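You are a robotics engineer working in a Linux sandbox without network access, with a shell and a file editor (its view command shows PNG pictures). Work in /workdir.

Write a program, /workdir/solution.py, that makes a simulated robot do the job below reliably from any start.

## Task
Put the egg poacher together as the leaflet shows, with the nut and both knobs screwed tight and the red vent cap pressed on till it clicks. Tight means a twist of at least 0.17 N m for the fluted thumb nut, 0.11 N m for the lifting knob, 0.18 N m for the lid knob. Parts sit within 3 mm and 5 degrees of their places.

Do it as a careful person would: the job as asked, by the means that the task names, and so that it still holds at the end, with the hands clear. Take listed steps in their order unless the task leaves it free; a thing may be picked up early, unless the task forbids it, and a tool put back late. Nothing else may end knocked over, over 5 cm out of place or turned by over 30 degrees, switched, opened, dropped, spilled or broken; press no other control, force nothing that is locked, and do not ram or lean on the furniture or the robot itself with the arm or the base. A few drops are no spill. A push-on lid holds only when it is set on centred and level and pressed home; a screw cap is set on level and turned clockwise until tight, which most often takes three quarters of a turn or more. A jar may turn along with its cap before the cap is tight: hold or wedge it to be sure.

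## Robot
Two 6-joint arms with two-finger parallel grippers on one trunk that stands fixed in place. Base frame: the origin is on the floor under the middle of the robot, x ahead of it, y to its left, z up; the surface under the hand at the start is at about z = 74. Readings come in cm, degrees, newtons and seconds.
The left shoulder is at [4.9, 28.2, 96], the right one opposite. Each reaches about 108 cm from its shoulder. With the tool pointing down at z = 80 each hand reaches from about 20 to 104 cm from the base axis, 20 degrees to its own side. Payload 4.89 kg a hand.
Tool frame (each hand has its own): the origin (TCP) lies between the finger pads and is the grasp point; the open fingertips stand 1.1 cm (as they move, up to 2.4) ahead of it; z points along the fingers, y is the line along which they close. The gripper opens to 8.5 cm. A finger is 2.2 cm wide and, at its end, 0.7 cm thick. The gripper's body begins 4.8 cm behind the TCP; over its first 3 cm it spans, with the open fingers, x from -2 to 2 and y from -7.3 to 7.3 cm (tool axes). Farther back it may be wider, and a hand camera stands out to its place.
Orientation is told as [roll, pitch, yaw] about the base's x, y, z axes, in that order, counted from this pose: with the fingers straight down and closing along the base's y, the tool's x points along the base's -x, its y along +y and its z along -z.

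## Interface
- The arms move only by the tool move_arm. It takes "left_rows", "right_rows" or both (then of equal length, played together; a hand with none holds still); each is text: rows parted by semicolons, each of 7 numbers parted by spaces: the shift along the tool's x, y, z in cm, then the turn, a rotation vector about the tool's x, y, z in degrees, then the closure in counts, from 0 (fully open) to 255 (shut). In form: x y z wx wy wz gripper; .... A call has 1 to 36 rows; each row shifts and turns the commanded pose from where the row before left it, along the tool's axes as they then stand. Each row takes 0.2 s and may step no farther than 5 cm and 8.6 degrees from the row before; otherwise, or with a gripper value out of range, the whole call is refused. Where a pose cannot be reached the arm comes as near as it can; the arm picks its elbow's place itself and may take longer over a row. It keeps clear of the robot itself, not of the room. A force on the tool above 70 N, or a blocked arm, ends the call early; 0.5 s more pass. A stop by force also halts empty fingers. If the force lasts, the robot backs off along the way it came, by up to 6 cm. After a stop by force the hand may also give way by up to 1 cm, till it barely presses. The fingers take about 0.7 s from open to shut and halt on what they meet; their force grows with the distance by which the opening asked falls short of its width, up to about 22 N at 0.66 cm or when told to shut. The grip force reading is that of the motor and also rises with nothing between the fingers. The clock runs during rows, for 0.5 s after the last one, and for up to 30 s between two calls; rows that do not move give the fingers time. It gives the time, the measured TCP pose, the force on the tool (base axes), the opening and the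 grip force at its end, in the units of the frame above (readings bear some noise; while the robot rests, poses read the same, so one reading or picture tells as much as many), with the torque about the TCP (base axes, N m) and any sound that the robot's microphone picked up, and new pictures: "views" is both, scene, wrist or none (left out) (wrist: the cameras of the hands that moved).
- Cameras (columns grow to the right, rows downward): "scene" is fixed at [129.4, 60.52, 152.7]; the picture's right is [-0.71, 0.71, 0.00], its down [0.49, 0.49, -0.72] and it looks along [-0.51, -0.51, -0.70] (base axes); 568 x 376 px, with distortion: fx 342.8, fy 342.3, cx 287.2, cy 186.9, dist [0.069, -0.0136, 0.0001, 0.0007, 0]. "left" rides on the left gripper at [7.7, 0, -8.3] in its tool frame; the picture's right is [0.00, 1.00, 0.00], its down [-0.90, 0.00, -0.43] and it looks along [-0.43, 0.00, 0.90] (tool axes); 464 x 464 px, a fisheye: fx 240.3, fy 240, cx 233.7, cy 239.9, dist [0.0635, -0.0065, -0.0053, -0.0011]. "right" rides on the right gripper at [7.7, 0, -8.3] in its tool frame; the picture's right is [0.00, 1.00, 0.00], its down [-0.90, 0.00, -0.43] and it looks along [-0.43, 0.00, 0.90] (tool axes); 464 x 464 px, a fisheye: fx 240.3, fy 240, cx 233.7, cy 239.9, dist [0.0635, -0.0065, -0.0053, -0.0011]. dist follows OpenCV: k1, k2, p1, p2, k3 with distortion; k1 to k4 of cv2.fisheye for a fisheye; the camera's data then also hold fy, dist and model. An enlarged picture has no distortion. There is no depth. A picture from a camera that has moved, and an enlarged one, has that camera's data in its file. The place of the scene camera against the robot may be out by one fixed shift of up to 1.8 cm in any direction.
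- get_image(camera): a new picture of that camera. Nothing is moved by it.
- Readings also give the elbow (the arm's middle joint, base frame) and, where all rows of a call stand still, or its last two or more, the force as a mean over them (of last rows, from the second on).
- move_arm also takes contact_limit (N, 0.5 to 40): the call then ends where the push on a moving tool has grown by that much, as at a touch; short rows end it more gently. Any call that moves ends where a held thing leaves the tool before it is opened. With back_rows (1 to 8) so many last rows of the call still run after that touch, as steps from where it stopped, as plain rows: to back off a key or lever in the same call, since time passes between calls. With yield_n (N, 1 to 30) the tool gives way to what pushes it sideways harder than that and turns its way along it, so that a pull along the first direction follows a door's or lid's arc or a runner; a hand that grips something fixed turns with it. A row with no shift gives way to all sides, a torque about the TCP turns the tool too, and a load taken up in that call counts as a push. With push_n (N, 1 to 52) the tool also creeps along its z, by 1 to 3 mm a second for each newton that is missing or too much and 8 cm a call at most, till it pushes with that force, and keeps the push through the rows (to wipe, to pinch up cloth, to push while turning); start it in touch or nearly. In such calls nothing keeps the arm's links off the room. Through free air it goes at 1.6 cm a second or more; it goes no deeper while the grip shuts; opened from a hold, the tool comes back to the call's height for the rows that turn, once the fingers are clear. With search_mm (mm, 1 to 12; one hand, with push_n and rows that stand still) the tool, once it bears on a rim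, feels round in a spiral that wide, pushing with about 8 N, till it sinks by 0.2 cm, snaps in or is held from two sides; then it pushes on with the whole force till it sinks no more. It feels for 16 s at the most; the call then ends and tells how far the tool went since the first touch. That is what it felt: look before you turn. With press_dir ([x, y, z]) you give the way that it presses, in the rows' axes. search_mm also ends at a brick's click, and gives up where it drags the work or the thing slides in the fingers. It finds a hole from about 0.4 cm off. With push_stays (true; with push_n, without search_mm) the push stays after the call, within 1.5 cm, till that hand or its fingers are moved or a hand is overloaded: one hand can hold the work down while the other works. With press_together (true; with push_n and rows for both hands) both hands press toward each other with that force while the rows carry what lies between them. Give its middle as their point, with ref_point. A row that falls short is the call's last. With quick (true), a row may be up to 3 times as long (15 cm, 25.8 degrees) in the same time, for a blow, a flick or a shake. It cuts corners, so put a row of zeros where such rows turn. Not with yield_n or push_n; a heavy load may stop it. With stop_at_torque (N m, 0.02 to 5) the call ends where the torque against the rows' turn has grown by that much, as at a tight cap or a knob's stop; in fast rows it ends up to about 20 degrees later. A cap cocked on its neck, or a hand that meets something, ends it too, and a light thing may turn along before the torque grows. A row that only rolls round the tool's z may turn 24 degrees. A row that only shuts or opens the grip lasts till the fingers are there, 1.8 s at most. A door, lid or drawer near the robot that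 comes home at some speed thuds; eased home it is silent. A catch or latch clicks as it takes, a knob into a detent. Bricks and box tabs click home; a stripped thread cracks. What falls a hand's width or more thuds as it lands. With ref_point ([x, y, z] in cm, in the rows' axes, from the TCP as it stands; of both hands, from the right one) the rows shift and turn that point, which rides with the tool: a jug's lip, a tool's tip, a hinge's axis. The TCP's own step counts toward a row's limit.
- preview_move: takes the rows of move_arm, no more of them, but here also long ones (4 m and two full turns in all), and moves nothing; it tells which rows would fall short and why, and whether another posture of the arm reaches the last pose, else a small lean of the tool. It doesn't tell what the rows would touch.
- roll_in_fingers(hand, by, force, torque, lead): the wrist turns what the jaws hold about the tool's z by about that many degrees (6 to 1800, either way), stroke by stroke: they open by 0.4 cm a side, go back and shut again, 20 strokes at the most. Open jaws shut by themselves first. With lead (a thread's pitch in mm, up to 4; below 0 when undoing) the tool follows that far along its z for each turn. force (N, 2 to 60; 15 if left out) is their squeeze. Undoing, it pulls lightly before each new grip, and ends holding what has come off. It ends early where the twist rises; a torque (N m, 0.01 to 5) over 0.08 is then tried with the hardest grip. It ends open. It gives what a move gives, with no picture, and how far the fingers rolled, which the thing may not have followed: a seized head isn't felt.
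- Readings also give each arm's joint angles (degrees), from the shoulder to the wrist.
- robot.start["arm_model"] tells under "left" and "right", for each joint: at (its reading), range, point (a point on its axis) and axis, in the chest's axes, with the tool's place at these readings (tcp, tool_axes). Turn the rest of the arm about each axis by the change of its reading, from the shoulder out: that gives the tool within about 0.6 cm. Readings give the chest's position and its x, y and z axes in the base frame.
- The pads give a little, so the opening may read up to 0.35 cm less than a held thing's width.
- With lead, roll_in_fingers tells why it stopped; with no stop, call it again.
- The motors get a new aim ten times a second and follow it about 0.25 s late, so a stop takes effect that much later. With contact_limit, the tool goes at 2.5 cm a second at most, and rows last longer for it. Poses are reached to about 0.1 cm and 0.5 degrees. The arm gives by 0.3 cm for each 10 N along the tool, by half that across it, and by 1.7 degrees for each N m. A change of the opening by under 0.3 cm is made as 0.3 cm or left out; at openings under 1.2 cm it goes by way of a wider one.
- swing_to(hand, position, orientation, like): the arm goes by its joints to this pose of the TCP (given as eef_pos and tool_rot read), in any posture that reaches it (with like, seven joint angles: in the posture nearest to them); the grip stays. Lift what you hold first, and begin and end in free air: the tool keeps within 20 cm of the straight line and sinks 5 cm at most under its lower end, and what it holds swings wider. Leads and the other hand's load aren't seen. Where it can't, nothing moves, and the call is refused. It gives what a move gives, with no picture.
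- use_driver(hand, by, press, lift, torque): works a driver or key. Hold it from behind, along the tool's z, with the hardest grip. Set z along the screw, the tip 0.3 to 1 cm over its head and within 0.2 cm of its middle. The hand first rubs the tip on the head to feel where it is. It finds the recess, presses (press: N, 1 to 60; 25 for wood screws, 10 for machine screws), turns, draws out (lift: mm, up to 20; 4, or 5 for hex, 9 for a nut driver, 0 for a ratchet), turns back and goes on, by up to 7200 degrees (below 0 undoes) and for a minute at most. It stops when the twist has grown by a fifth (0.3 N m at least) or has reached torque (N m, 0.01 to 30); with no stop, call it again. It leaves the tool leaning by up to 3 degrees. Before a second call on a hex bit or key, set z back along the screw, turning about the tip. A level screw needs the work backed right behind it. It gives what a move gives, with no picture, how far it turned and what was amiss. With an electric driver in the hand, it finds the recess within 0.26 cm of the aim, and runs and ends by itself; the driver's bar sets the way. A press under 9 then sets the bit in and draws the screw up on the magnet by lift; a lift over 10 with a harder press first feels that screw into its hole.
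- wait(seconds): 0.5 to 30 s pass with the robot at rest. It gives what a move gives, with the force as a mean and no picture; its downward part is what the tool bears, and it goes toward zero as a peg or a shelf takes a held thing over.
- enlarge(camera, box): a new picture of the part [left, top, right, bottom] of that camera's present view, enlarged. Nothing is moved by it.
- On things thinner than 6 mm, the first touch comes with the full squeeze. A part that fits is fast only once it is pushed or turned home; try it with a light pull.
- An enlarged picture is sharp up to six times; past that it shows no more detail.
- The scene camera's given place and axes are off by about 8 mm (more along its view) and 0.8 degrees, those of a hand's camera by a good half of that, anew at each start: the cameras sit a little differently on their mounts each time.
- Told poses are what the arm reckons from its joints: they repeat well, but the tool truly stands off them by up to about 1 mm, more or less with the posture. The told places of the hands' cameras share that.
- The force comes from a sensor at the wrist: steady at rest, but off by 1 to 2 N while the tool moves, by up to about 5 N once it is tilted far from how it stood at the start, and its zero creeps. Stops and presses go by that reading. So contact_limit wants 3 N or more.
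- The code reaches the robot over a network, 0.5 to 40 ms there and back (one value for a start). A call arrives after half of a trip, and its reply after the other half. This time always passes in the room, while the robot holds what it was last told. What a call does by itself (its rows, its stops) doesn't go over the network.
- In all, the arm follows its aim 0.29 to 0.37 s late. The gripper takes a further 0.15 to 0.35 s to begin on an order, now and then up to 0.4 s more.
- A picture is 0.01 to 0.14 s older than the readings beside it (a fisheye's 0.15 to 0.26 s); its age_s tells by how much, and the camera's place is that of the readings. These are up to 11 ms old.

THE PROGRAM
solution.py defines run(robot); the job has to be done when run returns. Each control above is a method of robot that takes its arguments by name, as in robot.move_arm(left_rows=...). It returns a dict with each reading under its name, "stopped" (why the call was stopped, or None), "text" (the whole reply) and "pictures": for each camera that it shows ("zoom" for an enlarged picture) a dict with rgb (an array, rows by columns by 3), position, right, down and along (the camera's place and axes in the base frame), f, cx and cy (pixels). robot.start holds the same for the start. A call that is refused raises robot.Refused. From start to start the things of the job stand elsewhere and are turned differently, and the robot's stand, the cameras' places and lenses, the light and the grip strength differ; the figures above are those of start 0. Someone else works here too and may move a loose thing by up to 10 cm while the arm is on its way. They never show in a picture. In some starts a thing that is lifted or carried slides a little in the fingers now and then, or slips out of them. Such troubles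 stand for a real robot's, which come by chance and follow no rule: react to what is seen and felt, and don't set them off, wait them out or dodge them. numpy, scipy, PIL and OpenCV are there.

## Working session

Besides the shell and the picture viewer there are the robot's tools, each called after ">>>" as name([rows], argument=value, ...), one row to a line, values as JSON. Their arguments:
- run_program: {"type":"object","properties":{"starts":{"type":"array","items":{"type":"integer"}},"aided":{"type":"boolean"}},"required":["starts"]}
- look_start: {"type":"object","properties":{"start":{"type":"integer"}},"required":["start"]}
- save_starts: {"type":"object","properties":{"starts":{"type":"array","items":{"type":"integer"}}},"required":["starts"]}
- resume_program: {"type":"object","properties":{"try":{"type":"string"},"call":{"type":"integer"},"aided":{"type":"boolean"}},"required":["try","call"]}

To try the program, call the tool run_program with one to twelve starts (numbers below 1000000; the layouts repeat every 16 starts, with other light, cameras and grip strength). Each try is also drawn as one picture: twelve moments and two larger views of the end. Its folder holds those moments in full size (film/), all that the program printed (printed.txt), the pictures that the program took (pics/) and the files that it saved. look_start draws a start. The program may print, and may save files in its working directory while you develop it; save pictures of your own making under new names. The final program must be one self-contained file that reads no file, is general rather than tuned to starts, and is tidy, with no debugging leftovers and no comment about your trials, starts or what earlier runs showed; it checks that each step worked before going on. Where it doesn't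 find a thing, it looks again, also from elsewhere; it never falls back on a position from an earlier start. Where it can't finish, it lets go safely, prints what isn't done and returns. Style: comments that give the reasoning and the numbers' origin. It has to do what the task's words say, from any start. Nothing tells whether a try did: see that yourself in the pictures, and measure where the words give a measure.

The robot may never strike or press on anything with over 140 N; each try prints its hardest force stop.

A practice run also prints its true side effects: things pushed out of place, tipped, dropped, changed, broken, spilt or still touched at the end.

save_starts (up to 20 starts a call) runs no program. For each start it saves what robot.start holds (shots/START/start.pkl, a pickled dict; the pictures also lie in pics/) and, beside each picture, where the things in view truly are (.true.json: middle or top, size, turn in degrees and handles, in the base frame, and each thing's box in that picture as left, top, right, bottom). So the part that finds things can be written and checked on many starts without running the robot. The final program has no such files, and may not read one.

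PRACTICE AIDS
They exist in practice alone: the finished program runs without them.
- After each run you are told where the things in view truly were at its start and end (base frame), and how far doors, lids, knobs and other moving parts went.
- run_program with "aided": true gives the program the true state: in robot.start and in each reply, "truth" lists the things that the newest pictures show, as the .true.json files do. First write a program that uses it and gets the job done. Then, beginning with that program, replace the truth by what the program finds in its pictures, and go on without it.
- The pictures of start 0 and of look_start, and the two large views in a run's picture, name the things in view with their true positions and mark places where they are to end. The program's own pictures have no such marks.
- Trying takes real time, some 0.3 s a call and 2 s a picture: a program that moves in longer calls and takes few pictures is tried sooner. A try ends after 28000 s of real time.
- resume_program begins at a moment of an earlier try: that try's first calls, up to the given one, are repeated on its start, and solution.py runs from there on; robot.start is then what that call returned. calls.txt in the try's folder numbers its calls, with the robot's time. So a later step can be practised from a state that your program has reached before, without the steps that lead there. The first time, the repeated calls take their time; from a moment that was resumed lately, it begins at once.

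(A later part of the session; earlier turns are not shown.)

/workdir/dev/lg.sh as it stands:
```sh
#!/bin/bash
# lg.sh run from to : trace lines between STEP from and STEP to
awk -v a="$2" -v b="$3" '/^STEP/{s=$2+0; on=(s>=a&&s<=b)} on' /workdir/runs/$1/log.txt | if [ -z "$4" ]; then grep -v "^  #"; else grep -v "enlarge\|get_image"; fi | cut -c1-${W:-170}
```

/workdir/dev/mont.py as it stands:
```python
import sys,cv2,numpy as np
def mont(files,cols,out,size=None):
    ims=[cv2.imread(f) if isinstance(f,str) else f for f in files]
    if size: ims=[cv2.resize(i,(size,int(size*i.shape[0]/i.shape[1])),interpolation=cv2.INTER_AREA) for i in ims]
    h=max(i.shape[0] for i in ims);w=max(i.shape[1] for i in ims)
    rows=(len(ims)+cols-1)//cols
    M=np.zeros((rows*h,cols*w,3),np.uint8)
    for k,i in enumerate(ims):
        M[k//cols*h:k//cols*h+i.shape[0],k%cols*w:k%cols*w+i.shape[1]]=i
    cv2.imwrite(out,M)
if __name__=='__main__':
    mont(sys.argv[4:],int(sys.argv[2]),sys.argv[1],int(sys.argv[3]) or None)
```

```bash
cd /workdir; W=260 dev/lg.sh 019_start37 0 0 all | head -14; echo; W=260 dev/lg.sh 019_start37 6 6 all | head -12;  echo; W=280 dev/lg.sh 019_start37 9 9 all | head -42
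```

```text
STEP 0 handle call 93 t 122.4
TAKE cup (81.62 21.83 73.99 y7.5 t0.0) left cost 0.0 width 1.8 fits True
  #94 t139.2 move_arm21  l p[83.94 22.12 84.59] r[0.2 0.1 7.5] F[-0.3 0.4 0.4] T[-0.05 -0.04 -0.01] op2.64 
see take cup (81.82 21.84 73.99 y7.8 t0.0) moved [0.20 -0.01 0.00 0.00 0.00 0.29] share 1.00
  #96 t141.0 move_arm3  l p[84.16 22.15 83.55] r[0.2 0.1 7.5] F[-0.2 0.8 0.5] T[-0.11 -0.03 0.02] op2.64 
  #97 t143.3 move_arm8 {'contact_limit': 6.0} l p[84.14 22.13 79.56] r[-0.1 0.0 7.8] F[-0.1 0.5 0.0] T[-0.06 -0.02 0.0] op2.64 
  #98 t145.6 move_arm5  l p[84.14 22.14 79.57] r[-0.1 0.0 7.8] F[-0.1 0.4 0.3] T[-0.07 -0.04 -0.01] op1.8 
see take cup (81.84 21.86 73.99 y7.6 t0.0) moved [0.02 0.01 0.00 0.00 0.00 -0.15] share 0.95
  #100 t147.2 move_arm7  l p[84.16 22.15 83.38] r[-0.1 -0.1 7.8] F[-0.3 0.4 -0.2] T[-0.04 -0.06 0.0] op0.0 stopped in row 6 (left hand): the held thing left the tool; the commanded pose is now the measured one
TROUBLE in take : the cup has slipped out of the fingers
FIND cup
  #101 t150.2 move_arm11  l p[76.02 23.44 98.27] r[0.1 0.2 -15.0] F[-0.1 0.5 0.5] T[-0.07 -0.04 0.0] op8.52 
scan cup(82.83 21.88 73.99 y7.1 t0.0)0.69 (1s)
see find_again cup (82.84 21.88 73.99 y7.1 t0.0) moved [0.00 -0.00 0.00 0.00 0.00 -0.01] share 0.93

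STEP 6 cup call 356 t 686.9
TAKE cup (66.27 18.18 73.99 y168.3 t0.0) right cost 0.0 width 1.8 fits True
  #357 t693.2 move_arm26  l p[47.89 57.95 111.91] r[0.3 -0.1 -0.1] F[-0.1 0.2 -0.1] T[-0.01 0.0 -0.01] op8.52 
  #358 t700.4 move_arm32  r p[64.03 18.68 84.63] r[0.1 0.4 168.5] F[-0.8 -0.7 -0.4] T[0.13 -0.11 0.0] op2.6 
see take cup (66.29 18.17 73.99 y167.9 t0.0) moved [-0.02 0.01 0.00 0.00 0.00 -0.39] share 0.90
  #360 t702.2 move_arm3  r p[64.06 18.66 83.64] r[0.1 0.4 168.0] F[-1.5 -0.5 -0.5] T[0.09 -0.2 0.01] op2.6 
  #361 t704.7 move_arm9 {'contact_limit': 6.0} r p[64.08 18.64 79.66] r[-0.1 0.0 168.0] F[-1.4 -0.5 -0.6] T[0.08 -0.16 0.0] op2.6 
  #362 t706.8 move_arm5  r p[64.08 18.64 79.66] r[-0.1 0.0 168.0] F[-1.6 -0.7 -0.4] T[0.12 -0.19 0.0] op1.8 
see take cup (66.29 18.14 73.99 y168.4 t0.0) moved [-0.00 0.03 0.00 0.00 0.00 0.48] share 0.62
  #364 t708.8 move_arm7  r p[63.96 18.68 84.58] r[-0.2 0.0 168.0] F[-0.8 -0.9 -0.4] T[0.13 -0.1 -0.03] op0.0 stopped in row 7 (right hand): the held thing left the tool; the commanded pose is now the measured one
TROUBLE in take : the cup has slipped out of the fingers
FIND cup

STEP 9 lid call 481 t 935.8
TAKE lid (86.55 -25.72 73.99 y-120.6 t0.0) right cost 0.0 width 2.6 fits True
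  #482 t945.8 move_arm27  l p[48.13 58.07 111.98] r[0.1 -0.2 -0.4] F[-0.4 0.5 -0.1] T[-0.02 -0.09 -0.01] op8.52 
  #483 t951.1 move_arm23  r p[86.52 -25.66 84.93] r[0.2 0.1 -30.5] F[-1.0 -1.5 -0.2] T[0.22 -0.14 0.0] op4.2 
see take lid (86.54 -25.70 73.99 y-120.3 t0.0) moved [-0.01 -0.02 0.00 0.00 0.00 0.32] share 0.83
  #485 t952.9 move_arm3  r p[86.55 -25.71 83.78] r[0.2 0.1 -30.5] F[-0.4 -0.2 -0.8] T[0.04 -0.04 0.01] op4.2 
  #486 t955.2 move_arm8 {'contact_limit': 6.0} r p[86.57 -25.7 79.81] r[0.0 -0.3 -30.0] F[-1.5 -0.9 -0.5] T[0.12 -0.18 0.0] op4.2 
  #487 t957.3 move_arm5  r p[86.5 -25.73 79.82] r[0.0 -0.2 -30.1] F[-1.7 -0.7 0.4] T[-0.03 0.01 -0.07] op2.56 
see take lid (86.53 -25.74 73.99 y-120.4 t0.0) moved [0.04 0.01 0.00 0.00 0.00 -0.06] share 0.85
  #489 t959.4 move_arm7  r p[86.57 -25.72 84.9] r[0.0 -0.2 -30.1] F[-1.1 0.2 -4.6] T[-0.03 -0.14 -0.01] op2.56 
hold vs grip [0.03 -0.00 0.02 -0.00 -0.20 -0.29] bias [0.00 0.01 0.07 0.11 0.00 -0.01] (18s)
  #490 t967.4 move_arm36  r p[73.54 6.94 98.07] r[0.4 -0.3 122.9] F[-1.1 -0.6 -4.2] T[0.09 -0.13 -0.02] op2.56 
  #491 t968.3 move_arm1  r p[73.55 6.94 98.07] r[0.4 -0.3 122.8] F[-1.1 -0.4 -4.1] T[0.06 -0.12 -0.03] op2.56 
see see_hold lid (73.42 7.07 92.30 y32.5 t0.9) moved [-0.00 0.13 -0.01 0.60 0.00 0.03] share 0.34
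slid 0.16 hold vs grip [0.09 -0.00 0.01 0.00 0.40 -0.26] (1s)
see insert pan (78.99 -1.29 73.99 y92.6 t0.0) moved [0.13 -0.06 0.00 0.00 0.00 -0.14] share 0.74
  #495 t971.4 move_arm11  r p[78.96 -1.5 90.14] r[-0.2 0.2 93.4] F[-1.2 -1.0 -3.4] T[0.15 -0.14 0.01] op2.56 
  #496 t973.3 move_arm6  r p[79.01 -1.51 87.42] r[0.3 0.5 92.9] F[-1.3 -0.4 -3.7] T[0.06 -0.16 -0.01] op2.56 
  #497 t975.0 move_arm16 {'contact_limit': 4.0} r p[79.05 -1.46 87.21] r[0.3 0.5 92.9] F[-0.1 -0.2 -3.3] T[0.11 -0.07 0.0] op2.56 stopped in row 6 (right hand): the force on the tool changed by as much as was asked; the commanded pose now lies on the row's line, as far along as t
LOWERED lid left 1.08 push 0.4 (6s)
see see_hold lid (79.02 -1.43 81.42 y2.6 t0.4) moved [-0.00 -0.07 -0.01 -0.33 -0.00 0.01] share 0.32
slid inf hold vs grip [0.09 -0.00 0.01 0.00 0.40 -0.26] (1s)
  #499 t977.0 move_arm6  r p[79.0 -1.55 90.2] r[0.2 0.5 92.9] F[-1.1 -0.2 -4.3] T[0.03 -0.12 -0.03] op2.56 
  #500 t980.0 move_arm11  r p[73.49 6.93 98.05] r[0.0 0.5 123.0] F[-0.7 -0.2 -4.6] T[0.06 -0.07 -0.02] op2.56 
see see_hold lid (73.46 6.97 92.27 y32.7 t0.2) moved [-0.00 -0.05 -0.01 -0.24 -0.00 0.01] share 0.34
slid 0.07 hold vs grip [0.07 -0.00 0.00 0.00 0.16 -0.24] (1s)
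see insert pan (78.99 -1.31 73.99 y92.6 t0.0) moved [0.11 -0.06 0.00 0.00 0.00 -0.18] share 0.75
  #504 t983.1 move_arm11  r p[78.96 -1.5 90.1] r[-0.3 0.0 93.2] F[-1.4 -0.5 -3.5] T[0.1 -0.15 -0.01] op2.56 
  #505 t985.0 move_arm6  r p[78.98 -1.5 87.38] r[-0.3 0.0 93.2] F[-1.4 -0.1 -3.5] T[0.02 -0.17 0.01] op2.56 
  #506 t986.5 move_arm16 {'contact_limit': 4.0} r p[79.01 -1.47 87.24] r[-0.3 -0.1 93.1] F[0.2 0.4 -2.5] T[0.05 -0.04 -0.03] op2.56 stopped in row 5 (right hand): the force on the tool changed by as much as was asked; the commanded pose now lies on the row's line, as far along as
LOWERED lid left 1.10 push 1.0 (6s)
see see_hold lid (79.04 -1.43 81.47 y2.9 t0.3) moved [-0.00 -0.07 0.01 -0.40 -0.00 0.01] share 0.30
slid inf hold vs grip [0.07 -0.00 0.00 0.00 0.16 -0.24] (1s)
  #508 t988.4 move_arm6  r p[79.02 -1.46 90.21] r[-0.3 0.0 93.2] F[-1.3 -0.7 -4.5] T[0.11 -0.15 -0.01] op2.56 
  #509 t991.4 move_arm11  r p[73.48 6.96 98.14] r[0.4 0.0 122.9] F[-0.8 -0.6 -4.4] T[0.1 -0.09 -0.02] op2.56 
see see_hold lid (73.39 7.02 92.36 y32.7 t0.4) moved [-0.00 0.00 0.00 -0.09 -0.00 0.03] share 0.33
slid 0.02 hold vs grip [0.08 -0.01 0.01 0.00 0.08 -0.21] (1s)
see insert pan (78.98 -1.29 73.99 y92.6 t0.0) moved [0.13 -0.05 0.00 0.00 0.00 -0.18] share 0.73
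  #513 t994.5 move_arm11  r p[79.09 -1.48 90.2] r[-0.1 0.4 93.2] F[-1.6 -1.2 -4.1] T[0.17 -0.18 0.0] op2.56 
  #514 t996.4 move_arm6  r p[79.07 -1.53 87.5] r[0.1 0.1 92.8] F[-0.9 -1.4 -3.9] T[0.21 -0.1 0.01] op2.56 
  #515 t998.4 move_arm16 {'contact_limit': 4.0} r p[79.1 -1.51 87.15] r[0.2 0.1 92.9] F[-0.2 -0.5 -2.1] T[0.11 -0.01 0.0] op2.56 stopped in row 7 (right hand): the force on the tool changed by as much as was asked; the commanded pose now lies on the row's line, as far along as th
LOWERED lid left 1.02 push 1.8 (5s)
```

```bash
cd /workdir; W=230 dev/lg.sh 019_start43 1 1 all | cut -c1-200 | sed 's/move_arm/m/' | awk 'NR<=40 || (NR>=40 && NR%5==0)' | head -70
```

```text
STEP 1 nut call 79 t 130.6
TAKE nut (72.30 8.34 74.04 y6.8 t0.0) right cost 0.0 width 2.45 fits True
  #80 t134.8 m14  r p[72.26 8.26 82.24] r[-0.1 0.1 74.6] F[-0.2 0.2 0.6] T[-0.02 -0.03 0.01] op4.09 
see take nut (71.60 8.28 74.04 y8.1 t0.0) moved [-0.70 0.03 0.00 0.00 0.00 1.30] share 0.57
  #82 t136.4 m4  r p[71.52 8.18 81.29] r[-0.2 0.1 75.8] F[0.1 0.0 0.6] T[-0.01 0.02 0.02] op4.09 
  #83 t137.4 m2  r p[71.61 8.35 81.17] r[-0.1 0.1 75.8] F[-0.2 0.0 0.8] T[0.0 -0.02 0.01] op4.09 
  #84 t139.7 m8 {'contact_limit': 6.0} r p[71.61 8.35 77.19] r[-0.2 0.1 75.8] F[0.1 -0.2 0.8] T[0.04 0.02 0.0] op4.09 
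  #85 t141.8 m5  r p[71.61 8.35 77.18] r[-0.2 0.1 75.8] F[0.1 -0.5 0.8] T[0.08 0.01 0.01] op2.49 
see take nut (71.75 8.26 74.04 y7.6 t0.0) moved [0.15 -0.04 0.00 0.00 0.00 -0.53] share 0.55
  #87 t143.9 m7  r p[71.62 8.33 82.25] r[-0.2 0.1 75.8] F[-0.2 0.3 0.0] T[-0.06 -0.03 0.0] op2.49 
hold vs grip [-0.05 0.16 0.07 0.20 0.10 -0.70] bias [-0.01 -0.03 -0.08 -0.15 0.06 0.01] (11s)
  #88 t148.4 m19  r p[89.38 -7.71 86.77] r[-0.2 0.0 18.5] F[-0.3 0.5 -0.7] T[-0.06 -0.03 0.01] op2.49 
see see_hold nut (89.48 -7.81 83.48 y-49.7 t0.1) moved [0.02 0.14 -0.06 -0.07 0.03 0.01] share 0.89
slid 0.16 hold vs grip [0.09 0.12 0.00 0.20 0.02 -0.69] (1s)
see insert pan (75.89 -6.77 74.04 y-4.2 t0.0) moved [0.03 -0.01 0.00 0.00 0.00 0.53] share 0.82
  #92 t150.3 m5  r p[89.36 -7.74 84.66] r[-0.2 0.1 19.0] F[-0.3 0.1 0.5] T[-0.02 -0.03 0.02] op2.49 
  #93 t152.5 m15 {'contact_limit': 4.0} r p[89.36 -7.76 84.01] r[-0.3 0.1 19.0] F[-0.1 -0.4 -1.1] T[-0.09 -0.08 0.0] op2.49 stopped in row 9 (right hand): the force on the tool changed by as mu
LOWERED nut left 0.57 push -1.6 (4s)
SCREW
  #94 t158.8 m22 {'stop_at_torque': 0.12} r p[89.6 -7.88 83.93] r[-0.5 0.1 -149.1] F[1.4 2.6 -1.0] T[-0.07 -0.06 0.02] op2.49 
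  #95 t159.6 m1  r p[89.6 -7.88 83.93] r[-0.5 0.0 -149.1] F[-0.8 0.8 -0.4] T[-0.07 -0.09 -0.01] op2.49 
  #96 t161.7 m5  r p[89.59 -7.88 83.84] r[-0.5 0.0 -149.1] F[-0.3 0.4 0.1] T[-0.06 -0.03 0.03] op4.09 
  #97 t162.8 m2  r p[89.59 -7.88 83.84] r[-0.5 0.0 -149.1] F[-0.1 0.5 0.0] T[-0.08 0.0 0.03] op4.09 
  #98 t163.8 m2  r p[89.44 -7.86 83.92] r[0.0 0.0 -149.1] F[-0.3 -0.1 0.2] T[0.01 -0.03 0.03] op4.09 
  #99 t166.1 m5  r p[89.46 -7.88 83.95] r[0.0 0.1 -149.1] F[1.2 -1.0 0.8] T[-0.05 -0.01 0.02] op2.49 
  #100 t167.2 m2 {'stop_at_torque': 0.09} r p[89.46 -7.88 83.95] r[0.0 0.1 -149.1] F[1.0 -1.2 0.4] T[-0.04 -0.04 0.02] op2.49 
  #101 t168.0 m1  r p[89.46 -7.88 83.95] r[0.0 0.1 -149.1] F[1.3 -0.9 0.6] T[-0.07 -0.01 0.02] op2.49 
  #102 t170.3 m5  r p[89.46 -7.88 83.95] r[0.0 0.1 -149.1] F[-0.2 0.4 -0.2] T[-0.06 -0.02 0.03] op4.09 
  #103 t174.3 m17  r p[89.47 -7.9 83.88] r[-0.1 -0.2 165.8] F[-0.9 0.0 0.2] T[0.0 -0.12 0.02] op4.09 
  #104 t175.4 m2  r p[89.53 -7.83 83.98] r[-0.1 -0.1 165.8] F[-0.4 0.0 -0.1] T[0.01 -0.06 0.02] op4.09 
  #105 t177.7 m5  r p[89.54 -7.82 83.99] r[-0.1 -0.1 165.8] F[0.6 0.8 0.2] T[0.03 0.03 0.03] op2.49 
  #106 t178.7 m2 {'stop_at_torque': 0.09} r p[89.54 -7.82 83.99] r[-0.1 -0.1 165.8] F[0.0 0.3 2.7] T[0.02 0.0 0.03] op2.49 
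  #107 t179.6 m1  r p[89.54 -7.82 83.99] r[-0.1 -0.1 165.7] F[0.1 0.4 2.7] T[0.01 0.0 0.03] op2.49 
  #108 t181.7 m5  r p[89.53 -7.82 83.96] r[-0.1 -0.1 165.7] F[-0.1 -0.1 -0.1] T[0.02 -0.01 0.02] op4.03 
  #109 t182.7 m2  r p[89.52 -7.82 83.96] r[-0.1 -0.1 165.7] F[-0.2 -0.4 -0.3] T[0.06 -0.03 0.01] op4.03 
  #110 t183.8 m2  r p[89.46 -7.91 83.95] r[-0.1 -0.1 165.7] F[-1.0 0.4 -0.2] T[-0.05 -0.14 0.03] op4.03 
  #111 t186.0 m5  r p[89.47 -7.88 83.98] r[-0.1 -0.1 165.7] F[-0.7 -0.5 0.1] T[0.08 -0.08 0.02] op2.49 
  #112 t191.5 m18 {'stop_at_torque': 0.09} r p[89.42 -7.89 83.89] r[0.0 -0.4 -149.6] F[-2.9 -1.5 2.0] T[0.0 0.04 0.04] op2.49 
  #113 t192.4 m1  r p[89.42 -7.89 83.89] r[0.0 -0.4 -149.7] F[-3.1 -0.7 1.9] T[-0.09 0.01 0.05] op2.49 
  #114 t194.4 m5  r p[89.44 -7.85 83.8] r[-0.1 0.1 -149.2] F[-0.7 -0.3 0.3] T[0.05 -0.09 0.0] op4.03 
  #119 t203.8 m1  r p[89.53 -7.82 83.83] r[0.2 0.0 165.8] F[-0.1 1.5 0.2] T[-0.05 -0.08 0.02] op2.49 
  #124 t211.3 m2 {'stop_at_torque': 0.09} r p[89.44 -7.9 83.85] r[0.2 0.0 165.8] F[-0.5 0.7 -0.4] T[-0.06 -0.09 0.0] op2.49 
  #129 t218.6 m5  r p[89.49 -7.87 83.88] r[-0.1 0.2 165.8] F[0.5 -1.1 0.6] T[-0.08 -0.07 0.02] op2.49 
  #134 t224.7 m2  r p[89.49 -7.88 83.88] r[-0.1 0.1 165.8] F[-0.3 0.3 -0.1] T[-0.05 -0.06 0.02] op4.09 
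  #139 t239.4 m17  r p[89.43 -7.81 83.75] r[-0.2 -0.2 165.7] F[-0.5 0.1 0.1] T[0.01 -0.06 0.02] op4.09 
  #144 t250.1 m5  r p[89.52 -7.87 83.59] r[0.0 0.0 -149.1] F[-0.3 0.6 0.1] T[-0.1 -0.06 0.02] op4.03 
  #149 t256.5 m1  r p[89.44 -7.83 83.7] r[0.0 0.0 -149.1] F[-0.2 -0.3 1.1] T[-0.02 -0.18 0.0] op2.49 
  #154 t266.8 m2 {'stop_at_torque': 0.09} r p[89.47 -7.84 83.77] r[0.0 -0.1 165.8] F[-0.1 0.7 2.7] T[-0.07 -0.05 0.01] op2.49 
  #159 t274.1 m5  r p[89.47 -7.85 83.77] r[0.3 0.3 165.8] F[0.2 0.2 0.1] T[-0.08 0.01 0.02] op2.49 
  #164 t280.2 m2  r p[89.47 -7.85 83.77] r[0.0 -0.1 165.8] F[-0.7 0.4 -0.1] T[-0.08 -0.09 0.02] op4.09 
  #169 t287.5 m2  r p[89.56 -7.8 83.8] r[0.0 -0.1 165.8] F[-0.7 0.5 0.3] T[-0.09 -0.11 0.03] op4.09 
  #174 t294.8 m5  r p[89.49 -7.86 83.78] r[0.0 -0.1 165.7] F[-1.2 -0.1 0.0] T[0.03 -0.19 0.0] op4.09 
  #179 t301.2 m1  r p[89.49 -7.86 83.79] r[0.0 -0.1 165.8] F[-1.0 -0.2 0.1] T[0.04 -0.18 0.0] op2.49 
  #184 t311.7 m18 {'stop_at_torque': 0.09} r p[89.5 -7.86 83.73] r[0.2 0.3 -149.2] F[0.2 0.6 4.8] T[-0.02 -0.06 0.04] op2.49 
  #189 t322.0 m5  r p[89.52 -7.87 83.78] r[0.1 -0.2 165.8] F[-0.6 0.3 2.0] T[-0.02 -0.22 0.03] op2.49 
  #194 t328.5 m2  r p[89.52 -7.87 83.78] r[0.1 -0.2 165.8] F[-1.0 0.3 -0.3] T[-0.05 -0.15 0.01] op4.09 
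  #199 t342.1 m17  r p[89.43 -7.89 83.67] r[0.0 0.0 166.1] F[-0.4 0.2 0.3] T[-0.03 -0.06 0.02] op4.03 
  #204 t349.4 m5  r p[89.5 -7.86 83.66] r[0.1 0.0 166.0] F[-0.6 0.0 0.0] T[0.01 -0.09 0.01] op4.09 
  #209 t355.8 m1  r p[89.5 -7.86 83.67] r[0.1 0.0 166.0] F[-0.6 0.1 0.2] T[0.01 -0.14 0.01] op2.49 
  #214 t368.9 m18 {'stop_at_torque': 0.09} r p[89.46 -7.82 83.6] r[0.0 0.0 -149.1] F[0.7 0.3 3.2] T[-0.01 -0.08 0.05] op2.49 
see see_hold nut (71.84 8.36 80.21 y7.9 t0.6) moved [-0.03 -0.07 -0.13 -0.23 0.10 0.00] share 0.44
  #219 t384.6 m4  r p[71.96 8.67 82.69] r[0.2 -0.8 75.1] F[5.1 4.9 9.5] T[0.1 0.01 0.03] op2.44 stops so far: 1, the hardest at 72 N
PUT nut (71.75 8.26 74.04 y7.6 t0.0)
  #225 t391.4 m7  r p[72.24 8.73 82.59] r[0.8 -0.6 74.8] F[0.2 -2.5 1.8] T[-0.05 -0.22 -0.02] op2.44 stops so far: 3, the hardest at 79 N | stopped in row 3 (right hand): the force on the tool 
slid 0.78 hold vs grip [-0.80 -0.25 -0.12 0.00 -0.22 0.01] (1s)
  #230 t397.7 m4  r p[72.28 9.0 82.63] r[0.1 -0.6 75.2] F[-2.2 -4.2 9.5] T[-0.05 -0.19 0.05] op2.44 stops so far: 4, the hardest at 79 N
TROUBLE in lower : the hand met something
```

```bash
cd /workdir; W=300 dev/lg.sh 019_start38 12 12 all | head -30; echo;  W=200 dev/lg.sh 019_start45 0 11 | grep -i "trouble\|^STEP\|FOUND\|ADJUST" ; W=280 dev/lg.sh 019_start45 12 12 all | head -70
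```

```text
STEP 12 vent cap call 497 t 989.1
TROUBLE in fetch : no way was found to bring the vent cap in
STEP 12 vent cap call 497 t 989.1
TROUBLE in fetch : no way was found to bring the vent cap in
STEP 12 vent cap call 497 t 989.1
TROUBLE in fetch : no way was found to bring the vent cap in
STEP 12 vent cap call 497 t 989.1
TROUBLE in fetch : no way was found to bring the vent cap in
STEP 12 vent cap call 497 t 989.1
TROUBLE in fetch : no way was found to bring the vent cap in
STEP 12 vent cap call 497 t 989.1
TROUBLE in fetch : no way was found to bring the vent cap in
  #498 t995.6 move_arm21  r p[47.93 -57.91 111.96] r[0.1 0.1 0.0] F[-0.1 -0.2 0.0] T[0.06 -0.01 -0.02] op8.52 

STEP 0 handle call 53 t 78.5
STEP 1 nut call 87 t 158.3
STEP 2 trivet call 183 t 356.9
STEP 3 plate call 202 t 392.3
STEP 4 lifting knob call 223 t 432.3
ADJUST
STEP 5 cup call 306 t 605.6
ADJUST
STEP 6 cup call 339 t 659.3
TROUBLE in insert : the left arm was stopped: stopped in row 14 (left hand): the held thing left the tool; the commanded pose is now the measured one
TROUBLE in put_right : the cup has slipped out of the fingers
FOUND (78.72 33.22 73.97 y18.7 t0.0) (3s)
STEP 6 cup call 350 t 680.0
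STEP 7 cup call 370 t 715.4
STEP 8 cup call 390 t 751.3
STEP 9 lid call 411 t 787.5
STEP 10 finger guard call 440 t 844.2
STEP 11 lid knob call 458 t 875.6
ADJUST
STEP 12 vent cap call 521 t 1016.5
TAKE vent cap (53.93 16.36 73.97 y-0.0 t0.0) right cost 0.0 width 1.8 fits True
  #522 t1021.1 move_arm15  r p[53.92 16.31 81.82] r[-0.2 0.2 44.8] F[-0.2 0.1 0.2] T[0.0 -0.01 0.01] op3.4 
see take vent cap (53.90 16.25 73.97 y-0.0 t0.0) moved [-0.03 -0.11 0.00 0.00 0.00 0.00] share 1.00
  #524 t1022.5 move_arm3  r p[53.88 16.2 80.79] r[-0.2 0.2 44.8] F[0.8 0.3 0.9] T[-0.05 0.13 0.01] op3.4 
  #525 t1024.7 move_arm8 {'contact_limit': 6.0} r p[53.9 16.26 76.81] r[0.3 0.0 45.2] F[0.1 0.4 0.0] T[-0.07 0.03 0.0] op3.4 
  #526 t1027.2 move_arm5  r p[53.9 16.27 76.81] r[0.3 0.0 45.2] F[0.1 0.5 0.1] T[-0.1 0.03 0.01] op1.8 
see take vent cap (53.88 16.19 73.97 y-0.0 t0.0) moved [-0.02 -0.07 0.00 0.00 0.00 0.00] share 1.00
  #528 t1029.3 move_arm7  r p[53.84 16.23 81.77] r[0.3 0.0 45.2] F[0.8 0.3 0.1] T[-0.06 0.12 0.0] op1.8 
hold vs grip [-0.07 0.05 -0.00 -0.30 0.00 -0.20] bias [0.02 0.02 -0.02 0.14 -0.14 -0.00] (10s)
  #529 t1031.3 move_arm23  r p[61.33 9.55 87.4] r[0.5 0.0 26.9] F[0.7 0.7 -0.1] T[-0.13 0.12 0.0] op0.0 heard: thud | stopped in row 7 (right hand): the held thing left the tool; the commanded pose is now the measured one
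TROUBLE in insert : the right arm was stopped: stopped in row 7 (right hand): the held thing left the tool; the commanded pose is now the measured one
TROUBLE in put_right : the vent cap has slipped out of the fingers
FIND vent cap
  #530 t1033.8 move_arm9  r p[56.72 5.3 95.4] r[-0.2 -0.3 42.8] F[0.5 0.2 0.4] T[-0.03 0.09 0.01] op8.52 
scan  (0s)
  #532 t1037.8 move_arm16  r p[64.64 1.44 100.79] r[0.1 -0.2 112.9] F[0.2 0.6 0.6] T[-0.11 0.04 0.01] op8.52 
scan vent cap(61.39 29.93 73.97 y-0.0 t0.0)0.76 (1s)
see find_again vent cap (61.42 29.84 73.97 y-0.0 t0.0) moved [0.03 -0.09 0.00 0.00 0.00 0.00] share 0.72
FOUND (61.42 29.84 73.97 y-0.0 t0.0) (6s)
STEP 12 vent cap call 534 t 1037.8
TAKE vent cap (61.42 29.84 73.97 y-0.0 t0.0) left cost 0.0 width 1.8 fits True
  #535 t1043.5 move_arm24  r p[47.94 -57.98 112.0] r[0.3 0.1 0.0] F[0.9 -0.1 0.2] T[0.01 0.17 0.01] op8.52 
  #536 t1047.8 move_arm18  l p[61.37 29.81 81.75] r[-0.1 0.2 0.0] F[-0.1 1.0 0.0] T[-0.12 -0.05 0.02] op3.44 
see take vent cap (61.24 29.69 73.97 y-0.0 t0.0) moved [-0.18 -0.15 0.00 0.00 0.00 0.00] share 0.43
  #538 t1049.2 move_arm3  l p[61.19 29.73 80.8] r[-0.1 0.2 0.0] F[-0.4 0.6 0.5] T[-0.07 -0.09 0.02] op3.44 
  #539 t1051.4 move_arm8 {'contact_limit': 6.0} l p[61.16 29.72 76.81] r[-0.1 0.2 0.0] F[-0.2 0.6 -0.1] T[-0.06 -0.07 0.02] op3.44 
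  #540 t1053.5 move_arm5  l p[61.16 29.72 76.83] r[-0.1 0.2 0.0] F[-0.2 1.0 0.6] T[-0.07 -0.06 0.03] op1.73 
see take vent cap (61.25 29.70 73.97 y-0.0 t0.0) moved [0.01 0.00 0.00 0.00 0.00 0.00] share 0.36
  #542 t1055.6 move_arm7  l p[61.18 29.68 81.77] r[-0.1 0.2 0.0] F[0.5 0.7 0.2] T[-0.08 0.05 0.0] op1.73 
hold vs grip [0.08 0.03 -0.02 0.10 0.20 -0.00] bias [0.00 0.00 0.00 0.00 -0.00 0.00] (13s)
  #543 t1060.7 move_arm22  l p[70.62 -4.51 90.09] r[-0.2 -0.2 -4.8] F[-0.2 0.9 0.4] T[-0.09 -0.05 0.01] op1.73 
see see_hold vent cap (70.72 -4.54 87.23 y-4.8 t0.4) moved [-0.01 0.00 -0.01 0.00 -0.02 0.00] share 0.34
slid 0.01 hold vs grip [0.07 0.02 -0.03 0.10 0.22 -0.00] (1s)
see insert lid (64.81 -3.97 80.27 y-4.9 t0.0) moved [0.01 0.04 0.00 0.00 0.00 0.05] share 0.78
  #547 t1062.9 move_arm6  l p[70.69 -4.43 87.62] r[0.1 0.2 -4.8] F[-0.2 0.1 0.2] T[0.01 -0.05 0.02] op1.73 
  #548 t1065.6 move_arm18 {'contact_limit': 4.0} l p[70.71 -4.43 86.94] r[0.1 0.2 -4.8] F[-0.3 0.8 0.7] T[-0.09 -0.1 0.02] op1.73 stopped in row 11 (left hand): the force on the tool changed by as much as was asked; the commanded pose now lies on the row's line, as far along as t
LOWERED vent cap left 0.78 push 0.5 (8s)
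  #549 t1067.7 move_arm5  l p[70.71 -4.43 86.95] r[0.1 0.2 -4.8] F[0.1 0.7 0.2] T[-0.08 -0.02 0.02] op3.44 
  #550 t1069.9 move_arm8  l p[70.68 -4.44 91.99] r[0.1 0.2 -4.8] F[0.2 1.0 -0.1] T[-0.12 0.0 0.0] op3.44 
PRESS
  #551 t1072.0 move_arm7  l p[70.82 -4.54 91.4] r[-0.1 0.0 -15.1] F[0.1 1.0 0.2] T[-0.11 -0.02 0.02] op0.0 
  #552 t1073.7 move_arm5  l p[70.81 -4.54 89.22] r[-0.1 0.0 -15.1] F[0.0 1.2 0.9] T[-0.14 -0.02 0.03] op0.0 
  #553 t1078.2 move_arm19 {'contact_limit': 4.0} l p[70.81 -4.56 87.31] r[-0.1 0.0 -15.1] F[-0.1 0.6 1.0] T[-0.05 -0.05 0.02] op0.0 
  #554 t1080.0 move_arm6  l p[70.8 -4.55 86.93] r[-0.1 0.0 -15.1] F[0.2 0.4 0.5] T[-0.04 0.0 0.02] op0.0 
  #555 t1082.5 move_arm9  l p[70.81 -4.53 86.46] r[0.0 -0.1 -15.1] F[-0.8 1.1 4.4] T[-0.02 0.0 0.01] op0.0 
  #556 t1085.3 move_arm11  l p[70.84 -4.56 86.45] r[0.0 -0.2 -15.1] F[-4.1 2.8 19.3] T[0.05 0.05 0.01] op0.0 
  #557 t1088.0 move_arm10  l p[70.84 -4.56 86.44] r[0.0 -0.5 -15.1] F[-5.8 3.5 34.4] T[0.14 0.12 0.02] op0.0 
  #558 t1090.1 move_arm7  l p[70.84 -4.56 86.44] r[0.0 -0.6 -15.1] F[-7.2 4.6 41.5] T[0.15 0.17 0.03] op0.0 
  #559 t1093.5 move_arm14  l p[70.66 -4.47 89.35] r[-0.1 0.0 -15.1] F[-0.1 0.5 -0.2] T[-0.05 -0.04 0.0] op0.0 
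PRESSED False (66s)
  #560 t1096.2 move_arm10  l p[69.69 -3.75 94.68] r[0.1 -0.1 -35.6] F[0.8 0.3 -0.5] T[0.0 0.08 0.0] op8.47 
see inspect lid (64.80 -4.01 80.27 y-4.9 t0.0) moved [-0.00 -0.03 0.00 0.00 0.00 -0.02] share 0.84
see inspect vent cap (70.15 -4.05 83.29 y-4.9 t0.0) moved [-0.66 0.42 0.00 0.00 0.00 0.00] share 0.46
TROUBLE in inspect : the vent cap is not in its place
FIND vent cap
  #563 t1099.1 move_arm10  l p[65.78 -0.99 104.68] r[0.1 -0.1 -35.5] F[0.3 0.5 -0.3] T[-0.04 0.0 0.0] op8.47 
scan vent cap(92.50 -3.04 73.97 y-0.0 t0.0)0.65 (1s)
see find_again vent cap (93.13 -3.17 73.97 y-0.0 t0.0) moved [0.63 -0.13 0.00 0.00 0.00 0.00] share 0.73
FOUND (93.13 -3.17 73.97 y-0.0 t0.0) (3s)
STEP 12 vent cap call 565 t 1099.1
TAKE vent cap (93.13 -3.17 73.97 y-0.0 t0.0) right cost 0.9 width 1.8 fits False
  #566 t1106.4 move_arm24  l p[48.05 58.07 111.88] r[-0.3 -0.2 -0.3] F[0.2 0.5 0.3] T[-0.04 -0.02 0.01] op8.47 
  #567 t1112.9 move_arm29  r p[90.81 -3.66 81.85] r[0.4 -22.0 14.8] F[0.8 -0.5 0.6] T[0.07 0.16 0.04] op3.4 
see take vent cap (92.79 -3.03 73.97 y-0.0 t0.0) moved [-0.33 0.15 0.00 0.00 0.00 0.00] share 0.27
TROUBLE in take : the vent cap is not where it was
FIND vent cap
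  #569 t1115.6 move_arm10  r p[83.76 -7.34 93.7] r[0.3 -11.9 24.1] F[0.2 1.0 1.3] T[-0.15 0.09 -0.01] op8.52 
scan vent cap(92.66 -3.09 73.97 y-0.0 t0.0)0.42 (1s)
see find_again vent cap (92.65 -3.14 73.97 y-0.0 t0.0) moved [-0.01 -0.05 0.00 0.00 0.00 0.00] share 0.32
```

```bash
cd /workdir; W=330 dev/lg.sh 019_start37 9 9 all | sed -n '43,110p' | grep -v "^see\|^slid" | cut -c1-260 | head -40; ls runs/019_start37/ | grep "ov_\(48\|49\|54\|55\)"
```

```text
  #517 t1000.6 move_arm7  r p[79.1 -1.5 90.23] r[0.1 0.2 92.9] F[-0.5 -1.0 -4.3] T[0.15 -0.04 -0.02] op2.56 
  #518 t1003.5 move_arm11  r p[73.51 6.97 98.07] r[0.2 -0.1 122.7] F[-1.2 -0.7 -4.9] T[0.12 -0.16 -0.02] op2.56 
  #522 t1006.6 move_arm11  r p[78.88 -1.47 90.05] r[0.0 -0.3 93.1] F[-1.3 -0.8 -4.3] T[0.12 -0.15 -0.01] op2.56 
  #523 t1008.7 move_arm6  r p[78.95 -1.47 87.57] r[0.1 -0.2 92.9] F[2.9 0.4 0.4] T[0.11 -0.08 -0.05] op2.56 
  #524 t1009.8 move_arm2  r p[78.97 -1.51 87.51] r[-0.1 -0.1 92.8] F[6.4 0.9 2.3] T[0.16 -0.02 -0.1] op2.56 
  #525 t1010.9 move_arm2  r p[78.89 -1.44 87.49] r[-0.2 0.0 93.0] F[7.4 -0.1 1.9] T[0.06 -0.04 0.01] op2.56 
  #526 t1012.5 move_arm16 {'contact_limit': 4.0} r p[78.84 -1.46 87.5] r[-0.3 -0.1 92.9] F[2.3 -0.4 -2.4] T[0.13 -0.07 -0.02] op2.56 stopped in row 5 (right hand): the force on the tool changed by as much as was asked; the commanded pose now lies on the row's 
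LOWERED lid left 1.38 push -4.3 (14s)
  #528 t1014.3 move_arm5  r p[78.53 -1.45 89.95] r[-0.3 -0.1 93.0] F[-1.0 -0.8 -3.4] T[0.11 -0.13 -0.02] op2.56 
  #529 t1017.2 move_arm11  r p[73.42 6.89 97.95] r[0.2 -0.1 122.9] F[-1.0 -0.1 -4.6] T[0.02 -0.13 -0.03] op2.56 
TROUBLE in insert : the lid has slid in the fingers
PUT lid (86.53 -25.74 73.99 y-120.4 t0.0)
  #531 t1025.2 move_arm36  r p[86.51 -25.72 84.81] r[0.1 0.1 -29.8] F[-1.0 -1.2 -4.3] T[0.19 -0.11 -0.01] op2.56 
  #533 t1027.4 move_arm7  r p[86.52 -25.7 81.35] r[0.1 0.0 -30.3] F[-0.6 -0.2 -4.1] T[0.03 -0.07 0.0] op2.56 
  #534 t1029.5 move_arm20 {'contact_limit': 4.0} r p[86.49 -25.67 80.84] r[-0.3 0.1 -30.4] F[-1.2 -0.3 -3.4] T[0.06 -0.16 -0.01] op2.56 stopped in row 8 (right hand): the force on the tool changed by as much as was asked; the commanded pose now lies on the row
LOWERED lid left 1.02 push 0.7 (4s)
  #535 t1031.6 move_arm5  r p[86.5 -25.67 80.94] r[-0.3 0.1 -30.4] F[-1.6 -0.9 -0.1] T[0.14 -0.21 0.0] op4.2 
  #536 t1033.9 move_arm8  r p[86.45 -25.67 85.94] r[-0.3 0.1 -30.4] F[-1.0 -1.0 -0.8] T[0.15 -0.13 -0.03] op4.2 
STEP 9 lid call 537 t 1033.9
TAKE lid (86.51 -25.71 73.99 y-121.1 t0.0) right cost 0.0 width 2.6 fits True
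  #538 t1040.2 move_arm8  r p[86.55 -25.69 84.84] r[0.1 -0.1 -16.0] F[-1.0 -1.0 0.2] T[0.16 -0.12 -0.01] op4.2 
  #540 t1042.0 move_arm3  r p[86.54 -25.7 83.86] r[0.1 0.0 -16.0] F[-1.2 -1.1 -0.4] T[0.16 -0.16 -0.01] op4.2 
  #541 t1044.5 move_arm9 {'contact_limit': 6.0} r p[86.56 -25.69 79.81] r[0.1 -0.1 -16.0] F[-0.8 -0.3 -0.3] T[0.05 -0.1 0.01] op4.2 
  #542 t1046.6 move_arm5  r p[86.55 -25.69 79.8] r[0.1 0.0 -16.0] F[-0.8 0.3 -0.4] T[-0.18 -0.12 0.04] op2.56 
  #544 t1048.8 move_arm7  r p[86.53 -25.7 84.85] r[0.1 -0.1 -16.0] F[-1.0 -0.7 -3.9] T[0.12 -0.14 -0.03] op2.56 
hold vs grip [-0.05 -0.01 0.04 -0.10 0.00 -0.28] bias [0.00 0.01 0.06 0.12 0.03 -0.01] (12s)
  #545 t1055.8 move_arm31  r p[75.86 8.13 98.09] r[-0.1 0.0 107.8] F[-1.1 -1.0 -3.9] T[0.17 -0.14 -0.02] op2.52 
TROUBLE in insert : the lid has slid in the fingers
PUT lid (86.50 -25.66 73.99 y-121.3 t0.0)
  #547 t1062.7 move_arm30  r p[86.61 -25.71 84.85] r[0.1 -0.3 -15.9] F[-1.0 -0.2 -3.7] T[0.04 -0.12 0.0] op2.52 
  #549 t1064.9 move_arm7  r p[86.64 -25.69 81.32] r[0.1 -0.3 -15.9] F[-1.5 -0.6 -4.1] T[0.1 -0.19 0.0] op2.52 
  #550 t1067.6 move_arm20 {'contact_limit': 4.0} r p[86.67 -25.7 80.64] r[0.1 -0.3 -15.9] F[-0.9 -1.2 -3.8] T[0.19 -0.19 0.0] op2.52 stopped in row 11 (right hand): the force on the tool changed by as much as was asked; the commanded pose now lies on the row's
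LOWERED lid left 0.84 push 0.3 (5s)
  #551 t1069.7 move_arm5  r p[86.66 -25.7 80.64] r[0.1 -0.3 -15.9] F[-1.2 -0.6 -1.4] T[0.08 -0.15 0.0] op4.2 
  #552 t1072.0 move_arm8  r p[86.6 -25.7 85.68] r[0.1 -0.3 -15.9] F[-0.7 0.1 -0.7] T[0.0 -0.09 -0.02] op4.2 
STEP 9 lid call 553 t 1072.0
TAKE lid (86.61 -25.61 73.99 y-118.3 t0.0) right cost 0.0 width 2.6 fits True
  #554 t1079.9 move_arm16  r p[86.57 -25.61 84.82] r[0.1 0.2 -88.2] F[-0.5 -1.2 -0.4] T[0.18 -0.04 0.0] op4.2 
  #556 t1081.8 move_arm3  r p[86.62 -25.71 83.83] r[0.0 0.1 -86.7] F[-1.0 -0.5 -0.7] T[0.08 -0.12 0.0] op4.2 
  #557 t1084.0 move_arm8 {'contact_limit': 6.0} r p[86.62 -25.72 79.81] r[0.0 0.1 -86.7] F[-1.3 -1.1 0.0] T[0.18 -0.16 0.0] op4.2 
ov_480_inspect0.jpg
ov_481_inspect0.jpg
ov_484_take0.jpg
ov_488_take0.jpg
ov_492_see_hold0.jpg
ov_494_insert0.jpg
ov_494_insert1.jpg
ov_498_see_hold0.jpg
ov_543_take0.jpg
ov_546_see_hold0.jpg
ov_548_see_hold0.jpg
ov_553_put_down0.jpg
ov_555_take0.jpg
ov_559_take0.jpg
```

```bash
cd /workdir; R=runs/019_start37; ls $R | grep "ov_5[2-7]"; python3 dev/mont.py pics/m.png 3 464 $R/ov_488_take0.jpg $R/ov_492_see_hold0.jpg $R/ov_498_see_hold0.jpg $R/ov_546_see_hold0.jpg $R/ov_548_see_hold0.jpg $R/ov_56[0-9]_see_hold0.jpg; grep -n "vent cap" runs/019_start38/log.txt | cut -c1-200 | head; grep -n -A12 "TAKE vent cap" runs/019_start38/log.txt | cut -c1-300 | head -40
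```

```text
ov_521_insert0.jpg
ov_521_insert1.jpg
ov_527_see_hold0.jpg
ov_530_see_hold0.jpg
ov_532_see_hold0.jpg
ov_537_put_down0.jpg
ov_539_take0.jpg
ov_543_take0.jpg
ov_546_see_hold0.jpg
ov_548_see_hold0.jpg
ov_553_put_down0.jpg
ov_555_take0.jpg
ov_559_take0.jpg
ov_562_see_hold0.jpg
ov_564_insert0.jpg
ov_564_insert1.jpg
ov_568_see_hold0.jpg
ov_571_see_hold0.jpg
ov_573_insert0.jpg
ov_573_insert1.jpg
ov_577_see_hold0.jpg
15:scan pan(79.72 -27.57 74.00 y-61.3 t0.0)0.36 trivet(59.05 45.66 74.00 y80.5 t0.0)0.78 handle(76.89 25.07 74.00 y-77.6 t0.0)0.89 cup(63.63 19.05 74.00 y158.2 t0.0)0.71 cup(92.82 24.04 74.00 y43.2 t0
58:SURVEY table 73.98 leaflet(55.40 -6.00 73.98 y-0.0 t0.0); plate(55.13 -43.04 73.98 y32.8 t0.0); handle(77.13 24.63 73.98 y-77.4 t0.0); lid knob(78.57 -49.65 73.98 y-0.0 t0.0); vent cap(98.35 -6.49 
533:TAKE vent cap (98.35 -6.49 73.98 y-0.0 t0.0) right cost 2.0 width 1.8 fits False
537:see take vent cap (98.69 -6.44 73.98 y-0.0 t0.0) moved [0.34 0.05 0.00 0.00 0.00 0.00] share 0.63
542:TROUBLE in take : the vent cap was not gripped
543:FIND vent cap
547:scan vent cap(98.70 -6.38 73.98 y-0.0 t0.0)0.89 (1s)
548:see find_again vent cap (98.65 -6.39 73.98 y-0.0 t0.0) moved [-0.05 -0.01 0.00 0.00 0.00 0.00] share 0.79
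700:STEP 12 vent cap call 497 t 989.1
701:TROUBLE in fetch : no way was found to bring the vent cap in
533:TAKE vent cap (98.35 -6.49 73.98 y-0.0 t0.0) right cost 2.0 width 1.8 fits False
534-  #384 t751.5 move_arm26  l p[47.97 58.07 111.97] r[0.0 -0.2 -0.3] F[0.4 0.1 -0.3] T[0.0 0.02 -0.01] op8.52 
535-  #385 t757.8 move_arm28  r p[95.01 -8.93 81.26] r[-0.3 -36.9 40.6] F[-2.0 -0.7 -1.2] T[0.14 -0.27 -0.09] op3.0 
536-  #386 t757.8 enlarge {'camera': 'right', 'box': [176, 171, 292, 287]}  
537-see take vent cap (98.69 -6.44 73.98 y-0.0 t0.0) moved [0.34 0.05 0.00 0.00 0.00 0.00] share 0.63
538-  #387 t759.4 move_arm4  r p[96.02 -8.73 80.58] r[-0.2 -36.9 40.6] F[-2.4 -0.5 -1.3] T[0.11 -0.3 -0.12] op3.0 
539-  #388 t760.4 move_arm2  r p[96.01 -8.72 80.58] r[-0.2 -36.9 40.1] F[-2.2 -0.4 -1.6] T[0.13 -0.32 -0.11] op3.0 
540-  #389 t762.9 move_arm9 {'contact_limit': 6.0} r p[97.93 -7.21 77.5] r[-0.3 -37.0 40.1] F[-2.2 -0.6 -1.2] T[0.13 -0.27 -0.09] op3.0 the right upper arm leant on something, up to 15 N
541-  #390 t765.0 move_arm7  r p[95.57 -9.04 81.18] r[0.3 -36.9 39.7] F[-2.2 -0.2 -1.4] T[0.11 -0.28 -0.15] op3.0 the right upper arm leant on something, up to 15 N
542-TROUBLE in take : the vent cap was not gripped
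543-FIND vent cap
544-  #391 t767.9 move_arm11  r p[89.18 -10.15 93.74] r[0.0 -12.5 21.1] F[-0.5 -0.4 -0.8] T[0.09 -0.07 -0.02] op8.52 
545-  #392 t767.9 get_image {'camera': 'right'}  
```

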